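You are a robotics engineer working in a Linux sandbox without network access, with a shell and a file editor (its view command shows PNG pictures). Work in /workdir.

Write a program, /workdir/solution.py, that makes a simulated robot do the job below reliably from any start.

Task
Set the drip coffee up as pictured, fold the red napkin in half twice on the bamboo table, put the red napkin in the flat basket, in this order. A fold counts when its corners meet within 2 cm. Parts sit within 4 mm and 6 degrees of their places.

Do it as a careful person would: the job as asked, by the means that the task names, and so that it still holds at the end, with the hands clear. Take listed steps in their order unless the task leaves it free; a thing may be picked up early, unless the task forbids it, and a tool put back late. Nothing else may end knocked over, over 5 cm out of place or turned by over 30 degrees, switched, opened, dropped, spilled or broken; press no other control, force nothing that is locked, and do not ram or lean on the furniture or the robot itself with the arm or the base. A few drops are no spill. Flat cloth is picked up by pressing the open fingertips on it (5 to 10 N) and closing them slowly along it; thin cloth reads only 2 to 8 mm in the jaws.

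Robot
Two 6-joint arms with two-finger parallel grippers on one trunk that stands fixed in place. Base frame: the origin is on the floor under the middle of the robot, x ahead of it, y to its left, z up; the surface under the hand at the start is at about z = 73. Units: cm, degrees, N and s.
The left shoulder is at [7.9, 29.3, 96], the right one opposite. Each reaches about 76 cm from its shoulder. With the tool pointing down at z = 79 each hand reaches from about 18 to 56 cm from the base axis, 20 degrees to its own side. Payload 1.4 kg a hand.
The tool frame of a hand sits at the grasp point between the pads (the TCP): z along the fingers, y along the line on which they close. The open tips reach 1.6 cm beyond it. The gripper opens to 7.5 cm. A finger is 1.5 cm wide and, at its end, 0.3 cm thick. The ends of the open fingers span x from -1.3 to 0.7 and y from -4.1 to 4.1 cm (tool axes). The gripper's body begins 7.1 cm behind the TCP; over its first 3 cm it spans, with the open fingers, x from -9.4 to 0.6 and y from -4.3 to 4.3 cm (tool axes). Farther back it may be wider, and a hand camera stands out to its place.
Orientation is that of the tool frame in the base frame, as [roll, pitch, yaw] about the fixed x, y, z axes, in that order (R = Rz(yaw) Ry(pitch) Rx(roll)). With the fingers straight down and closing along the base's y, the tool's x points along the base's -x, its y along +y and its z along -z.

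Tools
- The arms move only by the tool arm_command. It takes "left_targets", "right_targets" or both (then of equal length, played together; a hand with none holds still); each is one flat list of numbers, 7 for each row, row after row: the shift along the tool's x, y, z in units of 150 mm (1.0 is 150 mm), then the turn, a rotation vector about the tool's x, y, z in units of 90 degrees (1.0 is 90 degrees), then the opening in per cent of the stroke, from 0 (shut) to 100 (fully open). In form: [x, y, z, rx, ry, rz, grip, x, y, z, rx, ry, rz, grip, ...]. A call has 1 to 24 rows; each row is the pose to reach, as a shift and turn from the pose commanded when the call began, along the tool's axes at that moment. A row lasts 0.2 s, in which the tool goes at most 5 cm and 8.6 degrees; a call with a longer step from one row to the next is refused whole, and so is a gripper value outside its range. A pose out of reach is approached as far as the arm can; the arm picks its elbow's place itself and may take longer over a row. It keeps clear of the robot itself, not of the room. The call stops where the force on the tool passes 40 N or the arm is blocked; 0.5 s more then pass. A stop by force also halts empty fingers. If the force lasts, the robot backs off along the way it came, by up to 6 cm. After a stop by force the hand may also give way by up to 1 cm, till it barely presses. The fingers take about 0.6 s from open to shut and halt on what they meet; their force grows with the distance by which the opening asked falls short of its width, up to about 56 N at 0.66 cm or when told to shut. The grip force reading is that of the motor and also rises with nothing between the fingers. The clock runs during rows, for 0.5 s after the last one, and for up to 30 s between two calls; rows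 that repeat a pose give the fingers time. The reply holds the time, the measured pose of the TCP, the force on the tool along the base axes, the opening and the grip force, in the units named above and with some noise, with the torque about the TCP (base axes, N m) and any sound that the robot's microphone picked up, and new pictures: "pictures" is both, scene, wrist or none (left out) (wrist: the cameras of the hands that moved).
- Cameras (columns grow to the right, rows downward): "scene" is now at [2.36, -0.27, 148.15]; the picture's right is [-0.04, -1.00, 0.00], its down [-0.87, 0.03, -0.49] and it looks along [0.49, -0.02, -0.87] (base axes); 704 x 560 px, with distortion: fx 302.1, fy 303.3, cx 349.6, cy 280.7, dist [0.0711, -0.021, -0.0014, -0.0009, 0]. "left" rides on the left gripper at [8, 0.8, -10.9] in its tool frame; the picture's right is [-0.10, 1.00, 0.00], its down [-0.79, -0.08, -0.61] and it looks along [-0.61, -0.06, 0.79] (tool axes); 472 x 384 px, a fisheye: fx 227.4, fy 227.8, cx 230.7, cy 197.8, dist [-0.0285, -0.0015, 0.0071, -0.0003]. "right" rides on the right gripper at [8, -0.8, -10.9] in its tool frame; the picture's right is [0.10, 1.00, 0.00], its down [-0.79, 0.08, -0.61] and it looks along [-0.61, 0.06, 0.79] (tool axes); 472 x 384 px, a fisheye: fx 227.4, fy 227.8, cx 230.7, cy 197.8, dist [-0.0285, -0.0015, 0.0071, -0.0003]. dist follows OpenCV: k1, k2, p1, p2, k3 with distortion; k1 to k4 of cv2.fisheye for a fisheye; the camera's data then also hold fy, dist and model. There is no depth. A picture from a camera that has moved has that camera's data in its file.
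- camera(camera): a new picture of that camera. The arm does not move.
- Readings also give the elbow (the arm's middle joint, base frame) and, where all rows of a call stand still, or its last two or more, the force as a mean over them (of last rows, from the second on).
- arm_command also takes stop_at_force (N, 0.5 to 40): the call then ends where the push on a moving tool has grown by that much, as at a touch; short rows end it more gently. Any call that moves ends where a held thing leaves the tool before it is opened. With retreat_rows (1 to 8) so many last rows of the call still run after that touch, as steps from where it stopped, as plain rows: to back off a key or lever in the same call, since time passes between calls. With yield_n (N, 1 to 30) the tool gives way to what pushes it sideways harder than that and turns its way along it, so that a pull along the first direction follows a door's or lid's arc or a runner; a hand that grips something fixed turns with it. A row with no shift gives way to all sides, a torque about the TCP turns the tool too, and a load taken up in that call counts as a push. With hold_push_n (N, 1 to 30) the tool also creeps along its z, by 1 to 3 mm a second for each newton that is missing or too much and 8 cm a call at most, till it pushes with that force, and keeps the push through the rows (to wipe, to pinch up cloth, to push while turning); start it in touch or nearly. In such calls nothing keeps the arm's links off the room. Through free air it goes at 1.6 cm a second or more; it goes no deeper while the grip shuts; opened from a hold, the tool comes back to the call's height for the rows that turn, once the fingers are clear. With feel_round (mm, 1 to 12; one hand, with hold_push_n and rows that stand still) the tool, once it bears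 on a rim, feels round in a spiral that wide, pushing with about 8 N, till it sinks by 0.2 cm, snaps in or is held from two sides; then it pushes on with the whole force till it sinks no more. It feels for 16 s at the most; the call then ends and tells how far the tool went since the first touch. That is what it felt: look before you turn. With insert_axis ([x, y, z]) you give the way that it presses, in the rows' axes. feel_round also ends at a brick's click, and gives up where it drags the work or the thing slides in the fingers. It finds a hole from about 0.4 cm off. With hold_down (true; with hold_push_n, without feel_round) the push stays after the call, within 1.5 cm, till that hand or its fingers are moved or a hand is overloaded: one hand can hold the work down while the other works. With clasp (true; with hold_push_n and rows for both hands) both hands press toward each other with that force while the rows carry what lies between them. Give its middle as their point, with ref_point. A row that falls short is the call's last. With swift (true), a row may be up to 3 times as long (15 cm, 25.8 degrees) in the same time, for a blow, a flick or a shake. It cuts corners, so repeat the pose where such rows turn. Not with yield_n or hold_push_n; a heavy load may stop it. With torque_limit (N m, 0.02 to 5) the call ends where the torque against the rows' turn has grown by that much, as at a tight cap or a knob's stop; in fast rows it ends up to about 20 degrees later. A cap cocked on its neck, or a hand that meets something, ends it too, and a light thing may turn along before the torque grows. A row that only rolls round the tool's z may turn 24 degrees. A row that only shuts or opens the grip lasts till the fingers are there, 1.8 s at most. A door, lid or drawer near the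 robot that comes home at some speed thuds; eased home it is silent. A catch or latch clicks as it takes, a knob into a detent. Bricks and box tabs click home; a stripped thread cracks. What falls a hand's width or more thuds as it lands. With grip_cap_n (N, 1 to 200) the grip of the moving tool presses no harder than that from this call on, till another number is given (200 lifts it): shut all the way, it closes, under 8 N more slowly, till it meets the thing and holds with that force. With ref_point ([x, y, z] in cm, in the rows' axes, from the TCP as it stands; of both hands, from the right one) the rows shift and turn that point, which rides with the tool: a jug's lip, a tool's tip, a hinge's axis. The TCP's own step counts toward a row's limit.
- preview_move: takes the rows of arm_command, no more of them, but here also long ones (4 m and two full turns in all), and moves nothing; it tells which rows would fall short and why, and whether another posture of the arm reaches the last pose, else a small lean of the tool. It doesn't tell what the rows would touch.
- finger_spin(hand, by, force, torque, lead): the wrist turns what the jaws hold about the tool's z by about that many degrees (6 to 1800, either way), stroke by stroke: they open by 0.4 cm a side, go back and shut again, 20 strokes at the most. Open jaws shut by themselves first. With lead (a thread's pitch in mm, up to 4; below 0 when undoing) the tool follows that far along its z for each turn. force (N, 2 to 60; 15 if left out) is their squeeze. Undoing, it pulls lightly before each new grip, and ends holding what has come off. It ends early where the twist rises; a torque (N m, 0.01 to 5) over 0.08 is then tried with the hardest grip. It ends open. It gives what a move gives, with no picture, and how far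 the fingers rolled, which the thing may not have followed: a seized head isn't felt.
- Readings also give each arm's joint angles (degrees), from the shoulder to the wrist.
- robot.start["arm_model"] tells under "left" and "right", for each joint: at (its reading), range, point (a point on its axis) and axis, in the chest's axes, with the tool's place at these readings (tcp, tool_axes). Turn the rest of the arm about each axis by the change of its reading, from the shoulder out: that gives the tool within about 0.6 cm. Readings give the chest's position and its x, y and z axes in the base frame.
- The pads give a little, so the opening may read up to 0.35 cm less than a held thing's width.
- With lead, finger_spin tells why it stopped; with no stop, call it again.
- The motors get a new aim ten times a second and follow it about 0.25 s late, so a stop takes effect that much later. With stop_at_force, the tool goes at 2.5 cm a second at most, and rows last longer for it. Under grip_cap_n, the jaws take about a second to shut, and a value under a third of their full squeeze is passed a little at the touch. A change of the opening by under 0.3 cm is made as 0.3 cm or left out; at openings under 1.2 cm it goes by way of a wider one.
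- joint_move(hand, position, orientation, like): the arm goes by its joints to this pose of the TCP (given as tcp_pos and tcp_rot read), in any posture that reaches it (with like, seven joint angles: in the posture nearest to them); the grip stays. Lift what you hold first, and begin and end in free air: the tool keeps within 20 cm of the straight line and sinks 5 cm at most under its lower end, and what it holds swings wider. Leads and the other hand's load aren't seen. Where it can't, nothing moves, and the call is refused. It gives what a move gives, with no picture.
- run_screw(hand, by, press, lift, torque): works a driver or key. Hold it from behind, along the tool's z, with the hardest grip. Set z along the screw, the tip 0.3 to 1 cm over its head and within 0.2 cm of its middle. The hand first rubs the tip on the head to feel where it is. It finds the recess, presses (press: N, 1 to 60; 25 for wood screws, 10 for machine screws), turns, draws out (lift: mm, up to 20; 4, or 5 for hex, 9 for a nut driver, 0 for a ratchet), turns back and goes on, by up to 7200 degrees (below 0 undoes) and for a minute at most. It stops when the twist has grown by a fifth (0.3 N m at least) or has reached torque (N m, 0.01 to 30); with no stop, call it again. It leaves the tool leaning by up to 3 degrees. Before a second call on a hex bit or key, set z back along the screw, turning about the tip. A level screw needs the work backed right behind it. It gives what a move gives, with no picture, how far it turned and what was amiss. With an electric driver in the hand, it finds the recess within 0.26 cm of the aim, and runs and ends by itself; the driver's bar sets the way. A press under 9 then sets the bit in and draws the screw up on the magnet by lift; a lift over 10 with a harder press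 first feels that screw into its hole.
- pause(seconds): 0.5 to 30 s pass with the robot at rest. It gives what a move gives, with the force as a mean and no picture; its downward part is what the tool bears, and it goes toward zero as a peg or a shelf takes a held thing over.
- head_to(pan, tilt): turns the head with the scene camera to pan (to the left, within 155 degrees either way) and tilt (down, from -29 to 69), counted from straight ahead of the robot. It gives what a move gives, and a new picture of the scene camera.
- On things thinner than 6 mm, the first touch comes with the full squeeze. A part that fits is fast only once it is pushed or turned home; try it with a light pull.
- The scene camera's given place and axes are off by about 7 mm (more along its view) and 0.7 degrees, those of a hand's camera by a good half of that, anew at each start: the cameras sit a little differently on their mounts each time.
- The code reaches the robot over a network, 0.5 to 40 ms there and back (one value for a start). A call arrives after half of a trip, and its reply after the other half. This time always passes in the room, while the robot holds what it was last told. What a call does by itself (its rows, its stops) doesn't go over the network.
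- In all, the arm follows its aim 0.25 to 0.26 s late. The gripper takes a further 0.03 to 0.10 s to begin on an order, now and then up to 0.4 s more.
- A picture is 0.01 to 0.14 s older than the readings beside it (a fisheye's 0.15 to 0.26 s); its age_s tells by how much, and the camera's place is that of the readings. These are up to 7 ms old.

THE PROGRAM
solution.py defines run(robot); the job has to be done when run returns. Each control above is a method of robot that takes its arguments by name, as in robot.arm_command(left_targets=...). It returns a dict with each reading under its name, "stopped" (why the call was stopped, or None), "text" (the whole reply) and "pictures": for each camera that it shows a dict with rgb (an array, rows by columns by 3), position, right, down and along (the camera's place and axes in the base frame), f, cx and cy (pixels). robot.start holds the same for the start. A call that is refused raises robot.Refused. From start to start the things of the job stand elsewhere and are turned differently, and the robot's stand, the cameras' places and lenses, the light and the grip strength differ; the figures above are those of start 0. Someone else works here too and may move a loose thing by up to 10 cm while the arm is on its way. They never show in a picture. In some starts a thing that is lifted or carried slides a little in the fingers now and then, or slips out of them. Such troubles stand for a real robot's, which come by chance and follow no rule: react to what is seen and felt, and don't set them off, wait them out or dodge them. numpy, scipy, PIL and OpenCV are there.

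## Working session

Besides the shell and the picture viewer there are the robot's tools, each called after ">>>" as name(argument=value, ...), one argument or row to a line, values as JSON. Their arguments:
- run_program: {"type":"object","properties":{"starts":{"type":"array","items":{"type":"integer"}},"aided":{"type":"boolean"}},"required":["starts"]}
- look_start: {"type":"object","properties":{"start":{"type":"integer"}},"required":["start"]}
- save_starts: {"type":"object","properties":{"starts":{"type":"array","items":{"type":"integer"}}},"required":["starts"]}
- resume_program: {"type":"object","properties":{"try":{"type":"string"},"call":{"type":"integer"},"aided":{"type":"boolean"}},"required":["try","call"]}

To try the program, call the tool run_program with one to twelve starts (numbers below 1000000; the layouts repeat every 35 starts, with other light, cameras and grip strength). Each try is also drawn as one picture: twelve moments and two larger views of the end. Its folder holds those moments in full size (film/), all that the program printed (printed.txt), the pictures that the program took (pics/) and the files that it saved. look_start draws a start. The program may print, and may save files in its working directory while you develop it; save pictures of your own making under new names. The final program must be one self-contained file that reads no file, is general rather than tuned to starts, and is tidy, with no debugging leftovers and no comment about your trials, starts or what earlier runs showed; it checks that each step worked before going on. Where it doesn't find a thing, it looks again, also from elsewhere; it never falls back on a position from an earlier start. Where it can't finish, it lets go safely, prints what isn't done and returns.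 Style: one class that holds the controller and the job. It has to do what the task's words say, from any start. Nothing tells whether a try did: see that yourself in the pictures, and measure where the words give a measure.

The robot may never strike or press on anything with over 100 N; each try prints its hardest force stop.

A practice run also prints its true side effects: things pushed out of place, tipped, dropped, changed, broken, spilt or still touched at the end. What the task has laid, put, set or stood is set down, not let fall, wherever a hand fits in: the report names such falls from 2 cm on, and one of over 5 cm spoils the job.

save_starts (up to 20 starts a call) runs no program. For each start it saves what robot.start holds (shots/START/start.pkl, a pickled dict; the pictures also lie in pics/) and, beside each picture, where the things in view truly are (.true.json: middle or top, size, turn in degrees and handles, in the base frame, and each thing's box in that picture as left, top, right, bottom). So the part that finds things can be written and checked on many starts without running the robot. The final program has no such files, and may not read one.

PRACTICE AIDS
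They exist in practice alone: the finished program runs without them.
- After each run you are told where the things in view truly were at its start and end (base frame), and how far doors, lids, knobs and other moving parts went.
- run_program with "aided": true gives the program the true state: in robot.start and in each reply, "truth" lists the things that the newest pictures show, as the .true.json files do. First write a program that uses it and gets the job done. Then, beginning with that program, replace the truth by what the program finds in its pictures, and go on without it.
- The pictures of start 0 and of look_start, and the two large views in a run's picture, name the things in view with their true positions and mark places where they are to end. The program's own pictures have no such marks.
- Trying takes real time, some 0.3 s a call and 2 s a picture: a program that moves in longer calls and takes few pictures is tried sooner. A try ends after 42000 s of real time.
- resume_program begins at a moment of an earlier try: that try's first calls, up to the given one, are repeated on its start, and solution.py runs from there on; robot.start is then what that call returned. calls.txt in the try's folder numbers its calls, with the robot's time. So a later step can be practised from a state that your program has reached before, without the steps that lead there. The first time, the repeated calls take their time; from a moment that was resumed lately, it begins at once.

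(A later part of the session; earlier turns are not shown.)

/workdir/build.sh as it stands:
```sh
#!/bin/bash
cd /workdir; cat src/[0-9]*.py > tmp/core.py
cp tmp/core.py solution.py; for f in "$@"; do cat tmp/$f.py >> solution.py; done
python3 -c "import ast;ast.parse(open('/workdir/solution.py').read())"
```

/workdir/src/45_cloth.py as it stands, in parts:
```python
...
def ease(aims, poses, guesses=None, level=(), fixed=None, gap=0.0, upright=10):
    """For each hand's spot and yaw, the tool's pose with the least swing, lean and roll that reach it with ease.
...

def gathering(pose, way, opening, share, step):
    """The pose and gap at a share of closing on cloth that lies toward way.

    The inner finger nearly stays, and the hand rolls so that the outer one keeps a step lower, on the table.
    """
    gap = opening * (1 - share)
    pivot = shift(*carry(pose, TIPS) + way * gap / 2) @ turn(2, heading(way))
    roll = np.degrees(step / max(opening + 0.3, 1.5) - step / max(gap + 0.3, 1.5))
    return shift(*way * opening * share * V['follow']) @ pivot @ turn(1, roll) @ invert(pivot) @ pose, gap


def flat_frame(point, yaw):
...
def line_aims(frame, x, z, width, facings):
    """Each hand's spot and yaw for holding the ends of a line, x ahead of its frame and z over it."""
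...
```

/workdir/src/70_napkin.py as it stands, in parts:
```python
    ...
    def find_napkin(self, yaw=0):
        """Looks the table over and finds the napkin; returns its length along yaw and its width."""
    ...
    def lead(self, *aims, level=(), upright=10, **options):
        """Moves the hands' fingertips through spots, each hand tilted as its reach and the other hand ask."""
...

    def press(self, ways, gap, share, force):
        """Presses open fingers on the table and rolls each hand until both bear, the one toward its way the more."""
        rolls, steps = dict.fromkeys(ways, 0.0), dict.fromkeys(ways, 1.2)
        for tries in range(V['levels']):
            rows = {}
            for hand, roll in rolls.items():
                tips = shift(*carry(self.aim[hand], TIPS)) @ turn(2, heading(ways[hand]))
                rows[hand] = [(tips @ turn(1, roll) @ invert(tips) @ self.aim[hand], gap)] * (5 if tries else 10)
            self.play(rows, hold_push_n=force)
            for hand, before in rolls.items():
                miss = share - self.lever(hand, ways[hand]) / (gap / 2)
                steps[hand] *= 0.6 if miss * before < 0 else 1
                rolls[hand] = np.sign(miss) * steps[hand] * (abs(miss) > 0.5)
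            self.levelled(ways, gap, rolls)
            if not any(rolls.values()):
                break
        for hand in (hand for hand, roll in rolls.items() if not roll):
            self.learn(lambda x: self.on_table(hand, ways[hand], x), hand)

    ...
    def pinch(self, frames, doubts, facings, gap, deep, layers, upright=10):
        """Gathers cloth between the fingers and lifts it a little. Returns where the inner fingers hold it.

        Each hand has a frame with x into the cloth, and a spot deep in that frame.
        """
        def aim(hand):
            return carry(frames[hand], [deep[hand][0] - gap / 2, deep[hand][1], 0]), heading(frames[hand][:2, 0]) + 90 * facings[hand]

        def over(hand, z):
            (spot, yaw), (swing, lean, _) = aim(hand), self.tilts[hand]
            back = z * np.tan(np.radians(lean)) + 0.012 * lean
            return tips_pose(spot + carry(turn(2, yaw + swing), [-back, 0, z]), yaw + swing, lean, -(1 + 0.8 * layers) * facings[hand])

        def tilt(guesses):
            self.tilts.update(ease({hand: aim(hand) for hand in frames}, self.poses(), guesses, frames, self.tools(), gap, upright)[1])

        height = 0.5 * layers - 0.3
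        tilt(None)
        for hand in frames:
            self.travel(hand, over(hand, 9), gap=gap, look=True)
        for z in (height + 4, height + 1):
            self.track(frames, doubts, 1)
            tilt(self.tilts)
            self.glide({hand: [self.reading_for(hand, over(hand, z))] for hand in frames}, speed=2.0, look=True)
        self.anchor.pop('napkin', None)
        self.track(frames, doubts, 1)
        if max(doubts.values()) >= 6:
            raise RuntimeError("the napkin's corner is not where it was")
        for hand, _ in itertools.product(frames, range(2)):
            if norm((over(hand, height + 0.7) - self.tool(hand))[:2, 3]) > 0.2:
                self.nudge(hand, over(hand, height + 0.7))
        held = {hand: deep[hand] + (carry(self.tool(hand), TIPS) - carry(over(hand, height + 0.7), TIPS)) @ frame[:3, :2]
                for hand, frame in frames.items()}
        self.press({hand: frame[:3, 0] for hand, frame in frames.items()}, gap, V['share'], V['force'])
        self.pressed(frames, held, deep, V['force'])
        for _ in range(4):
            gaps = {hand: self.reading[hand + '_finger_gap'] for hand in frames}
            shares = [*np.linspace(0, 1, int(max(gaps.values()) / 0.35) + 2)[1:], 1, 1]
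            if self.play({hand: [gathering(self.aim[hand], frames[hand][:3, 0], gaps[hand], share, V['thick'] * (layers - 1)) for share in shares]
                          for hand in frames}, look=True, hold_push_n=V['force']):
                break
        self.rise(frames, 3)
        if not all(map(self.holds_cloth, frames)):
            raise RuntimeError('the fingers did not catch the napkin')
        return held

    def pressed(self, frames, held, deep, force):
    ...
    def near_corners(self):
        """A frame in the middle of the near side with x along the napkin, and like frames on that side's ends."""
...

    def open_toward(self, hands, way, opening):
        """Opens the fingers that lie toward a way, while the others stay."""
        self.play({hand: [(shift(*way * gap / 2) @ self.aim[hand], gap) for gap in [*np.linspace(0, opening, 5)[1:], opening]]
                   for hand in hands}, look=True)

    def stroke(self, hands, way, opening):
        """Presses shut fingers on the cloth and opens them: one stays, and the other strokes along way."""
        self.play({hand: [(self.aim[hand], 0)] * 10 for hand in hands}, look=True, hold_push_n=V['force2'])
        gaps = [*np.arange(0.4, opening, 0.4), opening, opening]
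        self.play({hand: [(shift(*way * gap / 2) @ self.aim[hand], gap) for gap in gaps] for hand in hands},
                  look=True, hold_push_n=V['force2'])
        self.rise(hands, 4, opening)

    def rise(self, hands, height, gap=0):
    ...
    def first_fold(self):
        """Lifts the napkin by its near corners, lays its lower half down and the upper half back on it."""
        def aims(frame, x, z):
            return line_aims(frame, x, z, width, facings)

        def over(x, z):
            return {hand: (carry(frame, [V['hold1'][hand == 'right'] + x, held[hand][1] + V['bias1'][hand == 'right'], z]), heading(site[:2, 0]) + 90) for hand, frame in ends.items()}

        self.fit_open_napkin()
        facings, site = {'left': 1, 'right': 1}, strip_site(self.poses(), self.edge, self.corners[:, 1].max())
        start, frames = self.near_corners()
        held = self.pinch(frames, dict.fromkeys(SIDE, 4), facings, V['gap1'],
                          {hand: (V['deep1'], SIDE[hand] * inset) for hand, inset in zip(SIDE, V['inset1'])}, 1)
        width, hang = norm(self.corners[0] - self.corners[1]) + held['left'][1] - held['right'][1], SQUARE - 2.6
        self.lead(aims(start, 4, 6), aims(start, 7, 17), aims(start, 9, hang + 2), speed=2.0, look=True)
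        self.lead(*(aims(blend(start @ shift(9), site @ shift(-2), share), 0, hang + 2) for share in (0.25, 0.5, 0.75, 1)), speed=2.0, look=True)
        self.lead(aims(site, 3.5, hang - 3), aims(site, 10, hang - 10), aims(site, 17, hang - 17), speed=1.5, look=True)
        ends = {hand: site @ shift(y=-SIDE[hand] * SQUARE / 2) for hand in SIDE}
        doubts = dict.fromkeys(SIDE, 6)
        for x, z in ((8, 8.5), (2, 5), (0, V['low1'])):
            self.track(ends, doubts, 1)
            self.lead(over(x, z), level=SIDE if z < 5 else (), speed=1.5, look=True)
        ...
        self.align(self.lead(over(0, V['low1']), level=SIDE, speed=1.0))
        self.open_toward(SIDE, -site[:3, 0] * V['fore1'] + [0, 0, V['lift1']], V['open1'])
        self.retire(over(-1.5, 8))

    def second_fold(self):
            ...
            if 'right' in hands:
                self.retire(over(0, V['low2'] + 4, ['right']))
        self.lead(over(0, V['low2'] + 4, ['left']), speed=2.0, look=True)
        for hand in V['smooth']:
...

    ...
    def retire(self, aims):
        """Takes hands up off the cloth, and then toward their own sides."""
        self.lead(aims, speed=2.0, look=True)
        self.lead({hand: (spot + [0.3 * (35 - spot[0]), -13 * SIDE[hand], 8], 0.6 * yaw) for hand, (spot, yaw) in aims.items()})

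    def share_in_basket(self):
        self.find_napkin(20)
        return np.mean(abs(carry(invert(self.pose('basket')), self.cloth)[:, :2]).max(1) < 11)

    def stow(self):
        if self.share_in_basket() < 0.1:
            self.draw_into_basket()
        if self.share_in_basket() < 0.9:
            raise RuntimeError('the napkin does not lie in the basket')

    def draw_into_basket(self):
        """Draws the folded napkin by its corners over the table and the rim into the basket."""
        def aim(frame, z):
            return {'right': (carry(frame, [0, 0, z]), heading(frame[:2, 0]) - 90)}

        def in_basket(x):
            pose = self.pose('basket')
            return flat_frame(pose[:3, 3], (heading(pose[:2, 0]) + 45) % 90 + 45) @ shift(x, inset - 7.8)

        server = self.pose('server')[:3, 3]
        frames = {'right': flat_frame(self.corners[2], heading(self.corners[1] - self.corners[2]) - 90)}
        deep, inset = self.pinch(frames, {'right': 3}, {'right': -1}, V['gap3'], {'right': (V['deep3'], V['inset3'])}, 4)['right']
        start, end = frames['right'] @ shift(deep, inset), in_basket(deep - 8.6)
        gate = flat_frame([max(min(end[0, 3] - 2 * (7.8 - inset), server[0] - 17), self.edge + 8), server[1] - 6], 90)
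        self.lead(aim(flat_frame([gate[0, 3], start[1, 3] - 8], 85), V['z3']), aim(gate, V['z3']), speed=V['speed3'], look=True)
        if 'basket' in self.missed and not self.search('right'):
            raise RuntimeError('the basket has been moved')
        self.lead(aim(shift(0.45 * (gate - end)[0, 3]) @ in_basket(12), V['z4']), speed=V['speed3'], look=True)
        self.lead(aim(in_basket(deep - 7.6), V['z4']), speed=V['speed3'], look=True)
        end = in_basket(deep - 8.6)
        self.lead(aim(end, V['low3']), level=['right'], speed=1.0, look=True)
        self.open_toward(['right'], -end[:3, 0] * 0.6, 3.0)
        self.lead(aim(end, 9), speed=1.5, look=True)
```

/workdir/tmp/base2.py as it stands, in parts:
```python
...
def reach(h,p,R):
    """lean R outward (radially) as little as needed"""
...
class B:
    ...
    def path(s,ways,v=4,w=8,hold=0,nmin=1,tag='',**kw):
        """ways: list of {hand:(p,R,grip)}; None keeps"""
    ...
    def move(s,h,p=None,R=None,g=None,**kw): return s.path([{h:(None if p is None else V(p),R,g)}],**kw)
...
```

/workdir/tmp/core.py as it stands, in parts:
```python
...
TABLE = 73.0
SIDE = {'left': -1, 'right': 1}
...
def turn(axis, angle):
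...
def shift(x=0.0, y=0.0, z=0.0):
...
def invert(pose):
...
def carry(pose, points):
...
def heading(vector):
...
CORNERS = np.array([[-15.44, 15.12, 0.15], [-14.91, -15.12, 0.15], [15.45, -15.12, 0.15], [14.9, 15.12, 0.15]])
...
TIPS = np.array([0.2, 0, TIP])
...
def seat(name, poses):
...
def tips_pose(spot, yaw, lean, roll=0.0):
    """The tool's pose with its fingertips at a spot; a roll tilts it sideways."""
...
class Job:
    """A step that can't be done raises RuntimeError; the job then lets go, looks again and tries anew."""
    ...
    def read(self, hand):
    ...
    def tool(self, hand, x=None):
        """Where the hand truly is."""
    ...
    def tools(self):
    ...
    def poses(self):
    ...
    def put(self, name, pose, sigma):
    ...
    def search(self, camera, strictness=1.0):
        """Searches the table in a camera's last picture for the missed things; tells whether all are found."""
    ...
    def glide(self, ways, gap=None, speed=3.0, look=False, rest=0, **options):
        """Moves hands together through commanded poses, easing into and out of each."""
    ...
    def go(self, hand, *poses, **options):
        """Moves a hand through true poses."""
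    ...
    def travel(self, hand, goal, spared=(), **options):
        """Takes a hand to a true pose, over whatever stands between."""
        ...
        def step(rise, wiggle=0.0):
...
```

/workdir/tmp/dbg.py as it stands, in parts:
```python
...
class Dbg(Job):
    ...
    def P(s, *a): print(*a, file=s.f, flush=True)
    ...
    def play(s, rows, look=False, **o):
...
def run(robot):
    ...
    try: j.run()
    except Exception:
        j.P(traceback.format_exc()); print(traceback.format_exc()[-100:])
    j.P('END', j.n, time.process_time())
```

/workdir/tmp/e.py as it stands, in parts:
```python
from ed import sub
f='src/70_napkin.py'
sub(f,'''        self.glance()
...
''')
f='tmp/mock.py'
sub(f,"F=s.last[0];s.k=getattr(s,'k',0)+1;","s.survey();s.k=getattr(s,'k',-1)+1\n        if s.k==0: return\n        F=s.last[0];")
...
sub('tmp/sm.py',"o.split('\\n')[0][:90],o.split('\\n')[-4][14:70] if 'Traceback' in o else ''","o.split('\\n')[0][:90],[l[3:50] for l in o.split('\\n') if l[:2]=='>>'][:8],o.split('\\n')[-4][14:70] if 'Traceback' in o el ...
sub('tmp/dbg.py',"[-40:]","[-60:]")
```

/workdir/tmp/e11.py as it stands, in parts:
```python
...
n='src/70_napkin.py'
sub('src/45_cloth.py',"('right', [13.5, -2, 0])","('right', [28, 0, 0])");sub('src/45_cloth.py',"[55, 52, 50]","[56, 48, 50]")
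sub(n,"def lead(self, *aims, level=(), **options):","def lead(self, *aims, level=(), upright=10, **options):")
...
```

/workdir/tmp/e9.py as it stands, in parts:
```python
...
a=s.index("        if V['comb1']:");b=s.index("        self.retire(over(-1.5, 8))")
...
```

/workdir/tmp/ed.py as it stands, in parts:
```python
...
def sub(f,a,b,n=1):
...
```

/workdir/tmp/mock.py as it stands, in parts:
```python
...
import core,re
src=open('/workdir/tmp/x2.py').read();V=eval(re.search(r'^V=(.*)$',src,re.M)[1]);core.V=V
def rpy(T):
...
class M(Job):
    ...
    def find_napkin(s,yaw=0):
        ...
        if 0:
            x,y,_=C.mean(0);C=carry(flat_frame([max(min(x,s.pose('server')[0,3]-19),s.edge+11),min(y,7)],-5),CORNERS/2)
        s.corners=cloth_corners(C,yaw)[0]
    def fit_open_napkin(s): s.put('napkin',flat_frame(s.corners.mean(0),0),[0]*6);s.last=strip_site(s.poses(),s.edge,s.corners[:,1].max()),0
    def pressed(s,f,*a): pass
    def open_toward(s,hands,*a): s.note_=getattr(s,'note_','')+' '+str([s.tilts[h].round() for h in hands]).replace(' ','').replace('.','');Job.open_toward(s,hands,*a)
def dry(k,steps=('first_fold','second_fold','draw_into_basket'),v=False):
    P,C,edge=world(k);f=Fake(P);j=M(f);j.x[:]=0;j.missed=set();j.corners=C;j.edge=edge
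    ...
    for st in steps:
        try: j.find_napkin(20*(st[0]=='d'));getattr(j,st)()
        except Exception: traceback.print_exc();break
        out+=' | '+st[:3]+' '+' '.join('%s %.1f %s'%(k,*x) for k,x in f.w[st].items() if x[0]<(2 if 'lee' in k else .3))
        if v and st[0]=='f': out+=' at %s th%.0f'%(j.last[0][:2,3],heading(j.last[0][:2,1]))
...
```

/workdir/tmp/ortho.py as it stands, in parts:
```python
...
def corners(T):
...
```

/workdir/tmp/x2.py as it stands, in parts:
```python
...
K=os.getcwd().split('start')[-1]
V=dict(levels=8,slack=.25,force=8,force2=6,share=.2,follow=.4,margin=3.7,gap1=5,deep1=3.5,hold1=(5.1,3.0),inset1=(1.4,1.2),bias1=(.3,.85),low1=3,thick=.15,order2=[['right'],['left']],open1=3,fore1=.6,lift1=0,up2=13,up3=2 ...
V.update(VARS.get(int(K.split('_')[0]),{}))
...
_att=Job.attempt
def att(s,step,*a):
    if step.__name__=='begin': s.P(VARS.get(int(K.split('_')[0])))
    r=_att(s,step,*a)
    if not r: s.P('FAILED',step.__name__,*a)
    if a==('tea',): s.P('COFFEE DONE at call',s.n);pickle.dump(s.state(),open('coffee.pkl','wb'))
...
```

```bash
cd /workdir && cp -r src tmp/src_v12 && cat tmp/ed.py && python3 - <<'E'
import sys;sys.path.insert(0,'tmp')
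from ed import sub
f='src/70_napkin.py'
sub(f,'''    def press(self, ways, gap, share, force):
        """Presses open fingers on the table and rolls each hand until both bear, the one toward its way the more."""
''','''    def press(self, ways, gap, share, force):
        """Presses open fingers down and rolls each hand until both bear, the one toward its way the more by a share."""
''')
sub(f,'''        for hand in (hand for hand, roll in rolls.items() if not roll):
            self.learn''','''        for hand in (hand for hand, roll in rolls.items() if share and not roll):
            self.learn''')
sub(f,'''        Each hand has a frame with x into the cloth, and a spot deep in that frame.
        """''','''        Each hand has a frame with x into the cloth, and a spot deep in that frame. Where that lies no deeper than
        the gap, the outer finger stands on the table and sweeps up the hem; else both stand on the cloth.
        """''')
sub(f,"yaw + swing, lean, -(1 + 0.8 * layers) * facings[hand])","yaw + swing, lean, -(1 + 0.8 * layers) * hem * facings[hand])")
sub(f,"        height = 0.5 * layers - 0.3\n","        height, hem = 0.5 * layers - 0.3, max(spot[0] for spot in deep.values()) < gap\n")
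sub(f,"gap, V['share'], V['force'])","gap, V['share'] * hem, V['force'])")
sub(f,"gaps[hand], share, V['thick'] * (layers - 1)) for share in shares]","gaps[hand], share, V['thick'] * (layers - 1), hem) for share in shares]")
sub(f,"for gap in [*np.linspace(0, opening, 5)[1:], opening]]","for gap in [*np.linspace(0, opening, int(3 + 3 * norm(way)) + 1)[1:], opening]]")
sub(f,'''        start, frames = self.near_corners()
        held = self.pinch(frames, dict.fromkeys(SIDE, 4), facings, V['gap1'],
                          {hand: (V['deep1'], SIDE[hand] * inset) for hand, inset in zip(SIDE, V['inset1'])}, 1)
''','''        start, frames = self.near_corners()
        lean = ease(line_aims(site, 4, 3, 27.5, facings), self.poses(), None, SIDE)[1]['left'][1]
        held = self.pinch(frames, dict.fromkeys(SIDE, 4), facings, V['gap1'],
                          {hand: (V['deep1'], SIDE[hand] * inset) for hand, inset in zip(SIDE, V['inset1'])}, 1, np.clip(lean - 5, 10, V['up1']))
''')
sub(f,"for x, z in ((8, 8.5), (2, 5), (0, V['low1'])):","for x, z in (*V['way1'], (0, V['low1'])):")
s=open(f).read();i=s.index('    def share_in_basket')
s=s[:i]+'''    def share_in_basket(self):
        self.find_napkin(10)
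        return np.mean(abs(carry(invert(self.pose('basket')), self.cloth)[:, :2]).max(1) < 11)

    def stow(self):
        if self.share_in_basket() < 0.1:
            self.slide_napkin()
            self.draw_into_basket()
        if self.share_in_basket() < 0.9:
            raise RuntimeError('the napkin does not lie in the basket')

    def spine_corner(self):
        """A frame on the folded napkin's far right corner, with x into the cloth and y along the spine."""
        return flat_frame(self.corners[2], heading(self.corners[1] - self.corners[2]) - 90)

    def gate(self):
        """Where the napkin's middle passes between the server and the table's edge."""
        server = self.pose('server')[:3, 3]
        return np.array([max(min(self.pose('basket')[0, 3], server[0] - 18), self.edge + 9), server[1] - 6, TABLE])

    def slide_napkin(self):
        """Presses the left hand on the folded napkin's spine and draws it into the right hand's easy reach."""
        spot = carry(self.spine_corner(), [2.5, 7.5, 0])
        lack = norm(carry(self.spine_corner(), [4.5, V['inset3'], 0])[:2] - [6, -30]) - V['reach3']
        if lack < 2:
            return
        way = np.array([self.gate()[0] - spot[0], -lack, 0])
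        self.travel('left', tips_pose(spot + [0, 0, 9], -45, 10), gap=0)
        self.lead({'left': (spot + [0, 0, 2.5], -45)}, level=['left'], speed=1.5)
        self.bear_down(['left'])
        self.glide({'left': [shift(*way) @ self.aim['left']]}, speed=0.8, hold_push_n=V['force2'])
        self.rise(['left'], 5)
        self.find_napkin(0)

    def draw_into_basket(self):
        """Draws the folded napkin by its spine over the table and the rim into the basket."""
        def aim(frame, z):
            return {'right': (carry(frame, [0, 0, z]), heading(frame[:2, 0]) - 90)}

        def in_basket(x):
            pose = self.pose('basket')
            return flat_frame(pose[:3, 3], (heading(pose[:2, 0]) + 45) % 90 + 45) @ shift(x, V['inset3'] - 7.8)

        frames = {'right': self.spine_corner()}
        self.pinch(frames, {'right': 3}, {'right': -1}, V['gap3'], {'right': (V['deep3'], V['inset3'])}, 4)
        start, gate = carry(self.tool('right'), TIPS), flat_frame(self.gate() + [7.8 - V['inset3'], 0, 0], 90)
        self.lead(aim(flat_frame([gate[0, 3], max(start[1] - 8, gate[1, 3])], 85), V['z3']), aim(gate, V['z3']), speed=V['speed3'], look=True)
        if 'basket' in self.missed and not self.search('right'):
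            raise RuntimeError('the basket has been moved')
        self.lead(aim(shift(0.45 * (gate - in_basket(0))[0, 3]) @ in_basket(12), V['z4']), speed=V['speed3'], look=True)
        self.lead(aim(in_basket(V['end3'] + 1), V['z4']), speed=V['speed3'], look=True)
        end = in_basket(V['end3'])
        self.lead(aim(end, V['low3']), level=['right'], speed=1.0, look=True)
        if V['iron']:
            self.stroke(['right'], end[:3, 0] * 0.5, V['gap3'] - 1)
        else:
            self.open_toward(['right'], np.zeros(3), 3.0)
        self.lead(aim(end, 9), speed=1.5, look=True)
'''
open(f,'w').write(s)
sub(f,'''    def stroke(self, hands, way, opening):
        """Presses shut fingers on the cloth and opens them: one stays, and the other strokes along way."""
        self.play({hand: [(self.aim[hand], 0)] * 10 for hand in hands}, look=True, hold_push_n=V['force2'])
''','''    def bear_down(self, hands):
        self.play({hand: [(self.aim[hand], 0)] * 10 for hand in hands}, look=True, hold_push_n=V['force2'])

    def stroke(self, hands, way, opening):
        """Presses shut fingers on the cloth and opens them: one stays, and the other strokes along way."""
        self.bear_down(hands)
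''')
f='src/45_cloth.py'
sub(f,"def gathering(pose, way, opening, share, step):","def gathering(pose, way, opening, share, step, hem):")
sub(f,"    The inner finger nearly stays,","    At a hem, the inner finger nearly stays,")
sub(f,"V['follow']) @ pivot @ turn(1, roll) @","V['follow'] * hem) @ pivot @ turn(1, roll * hem) @")
f='tmp/x2.py'
sub(f,"hold1=(5.1,3.0)","up1=27,way1=((8,8.5),(2,5)),hold1=(5.0,3.5)")
sub(f,"inset2=(1.7,1.6)","inset2=(2.0,1.6)")
sub(f,"open2=4,fore2=.6,smooth=('left','right')","open2=3,fore2=2.1,smooth=('left',)")
sub(f,"inset3=7,","inset3=7,reach3=48,end3=-4.5,iron=1,")
sub(f,"deep3=4.6,gap3=6.2,coffee=1,stop=4","deep3=7.2,gap3=5,coffee=1,cap=950")
sub(f,'''    r=_att(s,step,*a)
''','''    if not V['coffee'] and step.__name__ in('place','make_room'):
        if a: s.placed.append(a[0]);s.put(a[0],seat(a[0],s.poses()),[0]*6)
        return True
    r=_att(s,step,*a)
''')
open(f,'a').write('''_note=Dbg.note
def note(s,r):
    _note(s,r)
    if r['clock']>(V['cap'] if V['coffee'] else 340): raise KeyboardInterrupt('cap')
Dbg.note=note
if not V['coffee']:
    def see(s,c,name): return None if name in s.placed else _see(s,c,name)
    _see=Dbg.see;Dbg.see=see
''')
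sub('tmp/dbg.py',"    except Exception:\n        j.P(traceback","    except (Exception, KeyboardInterrupt):\n        j.P(traceback")
sub('tmp/mock.py',"steps=('first_fold','second_fold','draw_into_basket')","steps=('first_fold','second_fold','slide_napkin','draw_into_basket')")
sub('tmp/mock.py',"try: j.find_napkin(20*(st[0]=='d'));getattr(j,st)()","try: j.find_napkin(10*(st[:2] in('dr','sl')));getattr(j,st)()")
sub('tmp/mock.py',"        if 0:\n","        if 'slide_napkin' in s.robot.w:\n")
sub('tmp/mock.py',"x,y,_=C.mean(0);C=carry(flat_frame([max(min(x,s.pose('server')[0,3]-19),s.edge+11),min(y,7)],-5),CORNERS/2)","x,y,_=s.slid;C=carry(flat_frame([x,y+5],0),CORNERS/2)")
sub('tmp/mock.py',"    def pressed(s,f,*a): pass","    def pressed(s,f,*a): s.note_=getattr(s,'note_','')+' p'+str([s.tilts[h][:2].round() for h in f]).replace(' ','').replace('.','')\n    def rise(s,hands,*a): s.slid=carry(s.tool('left'),TIPS) if list(hands)==['left'] else getattr(s,'slid',0);Job.rise(s,hands,*a)")
sub('tmp/mock.py',"for k,x in f.w[st].items()","for k,x in f.w.get(st,{}).items()")
E
./build.sh && cd tmp && (python3 mock.py 0 1 2 6 9 12 > m1.txt & python3 mock.py 16 17 21 23 5 7 13 28 > m2.txt; wait; cat m1.txt m2.txt | tr -d '()' | cut -c1-330)
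```

```text
import os
def sub(f,a,b,n=1):
    f=os.path.join('/workdir',f);s=open(f).read();assert a in s,(f,a);assert n==0 or s.count(a)==n,(f,a,s.count(a));open(f,'w').write(s.replace(a,b))
0 t175 n83  | fir  at [43. 24.] th10 | sec rclr -1.7 retire>lead | sli  | dra   p[[-0,21],[-0,21]] [[-10,31,0],[25,19,0]] p[[0,13]] p[[0,13]] [[-1,35,-1]] [[-0,22,0]] p[[-0,10]]
1 t157 n76  | fir llee -0.1 pinch>travel at [48. 15.] th10 | sec  | sli  | dra   p[[0,21],[-5,25]] [[-11,30,0],[4,24,0]] p[[0,13]] p[[0,13]] [[-0,34,0]] [[-0,22,0]] p[[-0,10]]
2 t174 n84  | fir  at [48. 24.] th10 | sec rlee -6.1 open_toward>open_toward | sli  | dra   p[[0,30],[0,30]] [[-12,34,0],[19,25,0]] p[[0,13]] p[[0,13]] [[-0,34,0]] [[-0,22,0]] p[[0,12]]
6 t155 n76  | fir  at [43. 10.] th10 | sec rclr -0.8 open_toward>open_toward | sli  | dra   p[[0,14],[0,14]] [[-13,23,0],[5,11,0]] p[[0,13]] p[[0,13]] [[-0,34,0]] [[-0,22,0]] p[[-0,10]]
9 t174 n85  | fir llee 0.8 pinch>travel at [53. 13.] th10 | sec  | sli llee -6.1 rise>rise | dra   p[[-0,30],[-0,30]] [[-21,41,0],[12,35,0]] p[[0,13]] p[[0,13]] [[-0,34,0]] [[-0,22,0]] p[[-0,10]]
12 t155 n76  | fir  at [48. 15.] th10 | sec  | sli  | dra   p[[0,20],[0,20]] [[-11,30,0],[4,24,0]] p[[0,13]] p[[0,13]] [[-0,34,0]] [[-0,22,0]] p[[-0,10]]
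16 t174 n85  | fir llee 1.7 pinch>travel at [53. 13.] th10 | sec  | sli llee -6.1 slide_napkin | dra   p[[-0,30],[-0,30]] [[-21,41,-0],[12,35,0]] p[[0,13]] p[[0,13]] [[-0,34,0]] [[-0,22,0]] p[[-0,10]]
17 t173 n85  | fir llee 1.8 pinch>travel at [53. 13.] th10 | sec  | sli llee -6.1 slide_napkin | dra   p[[-0,30],[-0,30]] [[-21,41,0],[12,35,0]] p[[0,13]] p[[0,13]] [[-0,34,0]] [[-0,22,0]] p[[-0,10]]
21 t156 n75  | fir  at [48. 15.] th10 | sec  | sli  | dra   p[[-0,20],[-0,20]] [[-11,30,0],[4,24,0]] p[[0,13]] p[[0,13]] [[-0,34,0]] [[-0,22,0]] p[[-0,10]]
23 t157 n77  | fir llee 0.2 pinch>travel at [48. 15.] th10 | sec  | sli  | dra   p[[-3,20],[0,27]] [[-11,30,0],[2,24,0]] p[[0,13]] p[[0,13]] [[-0,34,0]] [[-0,22,0]] p[[-0,10]]
5 t174 n84  | fir  at [53. 13.] th10 | sec  | sli llee -6.1 slide_napkin | dra   p[[-0,30],[-0,30]] [[-24,41,0],[11,35,0]] p[[0,13]] p[[0,13]] [[-0,34,0]] [[-0,22,0]] p[[1,16]]
7 t155 n76  | fir llee 0.6 pinch>press rlee -1.9 pinch>press at [41. 10.] th10 | sec rclr -1.0 retire>lead | sli  | dra   p[[-17,0],[-21,-1]] [[-8,19,0],[2,6,0]] p[[1,12]] p[[0,13]] [[-13,40,-4]] [[-0,22,0]] p[[-0,10]]
13 t174 n83  | fir  at [48. 25.] th10 | sec rlee -6.1 open_toward>open_toward rclr -0.2 open_toward>open_toward | sli  | dra   p[[-0,23],[-0,23]] [[-11,31,0],[23,29,0]] p[[0,13]] p[[0,13]] [[-0,35,-0]] [[0,22,0]] p[[-0,10]]
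28 t176 n84  | fir  at [48. 27.] th10 | sec rlee -6.1 open_toward>open_toward | sli  | dra   p[[0,29],[0,29]] [[-11,32,0],[24,32,0]] p[[0,13]] p[[0,13]] [[-0,35,-4]] [[0,22,0]] p[[1,15]]
```

```bash
cd /workdir && python3 - <<'E'
import sys;sys.path.insert(0,'tmp')
from ed import sub
f='src/70_napkin.py'
s=open(f).read();i=s.index('    def open_toward');j=s.index('    def bear_down')
s=s[:i]+'''    def open_toward(self, hands, move, opening):
        """Opens the fingers while the hands make a small move."""
        shares = [*np.linspace(0, 1, int(4 + norm(move)) + 1)[1:], 1]
        if not self.play({hand: [(shift(*move * share) @ self.aim[hand], opening * share) for share in shares] for hand in hands}, look=True):
            self.play({hand: [(self.aim[hand], opening)] * 3 for hand in hands}, look=True)

'''+s[j:]
open(f,'w').write(s)
sub(f,"self.open_toward(SIDE, -site[:3, 0] * V['fore1'] + [0, 0, V['lift1']], V['open1'])","self.open_toward(SIDE, -site[:3, 0] * V['fore1'], V['open1'])")
sub(f,"self.retire(over(0, V['low2'] + 4, ['right']))","self.retire(over(V['fore2'] - 1, V['low2'] + 5, ['right']))")
sub(f,"self.lead(over(0, V['low2'] + 4, ['left']), speed=2.0, look=True)","self.lead(over(V['fore2'] - 1, V['low2'] + 4.5, ['left']), upright=V['up3'], speed=2.0, look=True)")
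sub(f,"[0.3 * (35 - spot[0]), -13 * SIDE[hand], 8]","[0.55 * (32 - spot[0]), -11 * SIDE[hand], 9]")
sub(f,'''        if lack < 2:
            return
        way = np.array([self.gate()[0] - spot[0], -lack, 0])
        self.travel('left', tips_pose(spot + [0, 0, 9], -45, 10), gap=0)
        self.lead({'left': (spot + [0, 0, 2.5], -45)}, level=['left'], speed=1.5)
''','''        if lack < 4:
            return
        way = np.array([self.gate()[0] - spot[0], -lack, 0])
        swing, lean, _ = ease({'left': (spot + way, -40)}, self.poses(), None, ['left'], self.tools())[1]['left']
        self.travel('left', tips_pose(spot + carry(turn(2, swing - 40), [-2, 0, 9]), swing - 40, lean), gap=0)
        self.go('left', tips_pose(spot + carry(turn(2, swing - 40), [-0.05 * lean, 0, 2.5]), swing - 40, lean), speed=1.5)
''')
f='tmp/x2.py'
sub(f,"fore1=.6,lift1=0","fore1=.9");sub(f,"fore2=2.1","fore2=3.2");sub(f,"reach3=48","reach3=49");sub(f,"up1=27","up1=24")
E
./build.sh && cd tmp && (python3 mock.py 0 2 6 9 > m1.txt & python3 mock.py 16 5 7 13 28 > m2.txt; wait; cat m1.txt m2.txt | tr -d '()' | cut -c1-330)
cat > vars.py <<'E'

A=dict(coffee=0)
B=dict(coffee=0,low1=2,way1=((8,6.5),(3,3.2)))
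C=dict(coffee=0,low1=2,way1=((8,6.5),(3,3.2)),up1=10,hold1=(5.4,3.5))
P=dict(fore2=4.5);Q=dict(inset3=4.5)
VARS={735:A,736:B|P,737:B|Q,741:C|P,744:A|P|Q,747:A|Q,751:B,752:C|Q,756:C,758:A|P,740:B|P|Q,742:C|P|Q}
E
cd .. && ./build.sh dbg vars x2
```

```text
0 t174 n83  | fir  at [43. 24.] th10 | sec rclr -1.8 retire>lead | sli  | dra   p[[0,21],[0,21]] [[-10,31,0],[25,19,0]] p[[0,13]] p[[0,13]] [[-1,35,-1]] [[-0,22,0]] p[[-0,10]]
2 t174 n83  | fir  at [48. 24.] th10 | sec rlee -6.1 open_toward>open_toward | sli  | dra   p[[0,21],[0,21]] [[-12,34,0],[20,25,0]] p[[0,13]] p[[0,13]] [[-0,34,0]] [[-0,22,0]] p[[1,14]]
6 t154 n76  | fir  at [43. 10.] th10 | sec rclr -0.8 open_toward>open_toward | sli  | dra   p[[0,14],[0,14]] [[-13,23,0],[5,11,0]] p[[0,13]] p[[0,13]] [[-0,34,0]] [[-0,22,0]] p[[-0,10]]
9 t156 n76  | fir  at [53. 13.] th10 | sec rlee 1.8 open_toward>open_toward | sli  | dra   p[[0,21],[0,21]] [[-21,42,0],[12,35,0]] p[[0,13]] p[[0,13]] [[-0,34,0]] [[-0,22,0]] p[[0,11]]
16 t156 n76  | fir  at [53. 13.] th10 | sec rlee 1.9 open_toward>open_toward | sli  | dra   p[[0,21],[0,21]] [[-21,42,-0],[12,35,0]] p[[0,13]] p[[0,13]] [[-0,34,0]] [[-0,22,0]] p[[0,11]]
5 t155 n75  | fir  at [53. 13.] th10 | sec rlee 1.9 open_toward>open_toward | sli  | dra   p[[0,21],[0,21]] [[-21,42,0],[12,35,0]] p[[0,13]] p[[0,13]] [[-0,34,0]] [[-0,22,0]] p[[0,11]]
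7 t154 n76  | fir llee 0.6 pinch>press rlee -1.9 pinch>press at [41. 10.] th10 | sec rclr -0.9 retire>lead | sli  | dra   p[[-17,0],[-21,-1]] [[-8,19,0],[2,6,0]] p[[1,12]] p[[0,13]] [[-13,40,-4]] [[-0,22,0]] p[[-0,10]]
13 t173 n83  | fir  at [48. 25.] th10 | sec rlee -6.1 open_toward>open_toward rclr -0.3 open_toward>open_toward | sli  | dra   p[[0,21],[0,21]] [[-11,31,0],[23,29,0]] p[[0,13]] p[[0,13]] [[-0,35,-0]] [[0,22,0]] p[[-0,10]]
28 t174 n84  | fir  at [48. 27.] th10 | sec rlee -6.1 open_toward>open_toward | sli  | dra   p[[0,22],[0,22]] [[-11,32,0],[24,32,0]] p[[0,13]] p[[0,13]] [[-0,35,-4]] [[0,22,0]] p[[2,17]]
```

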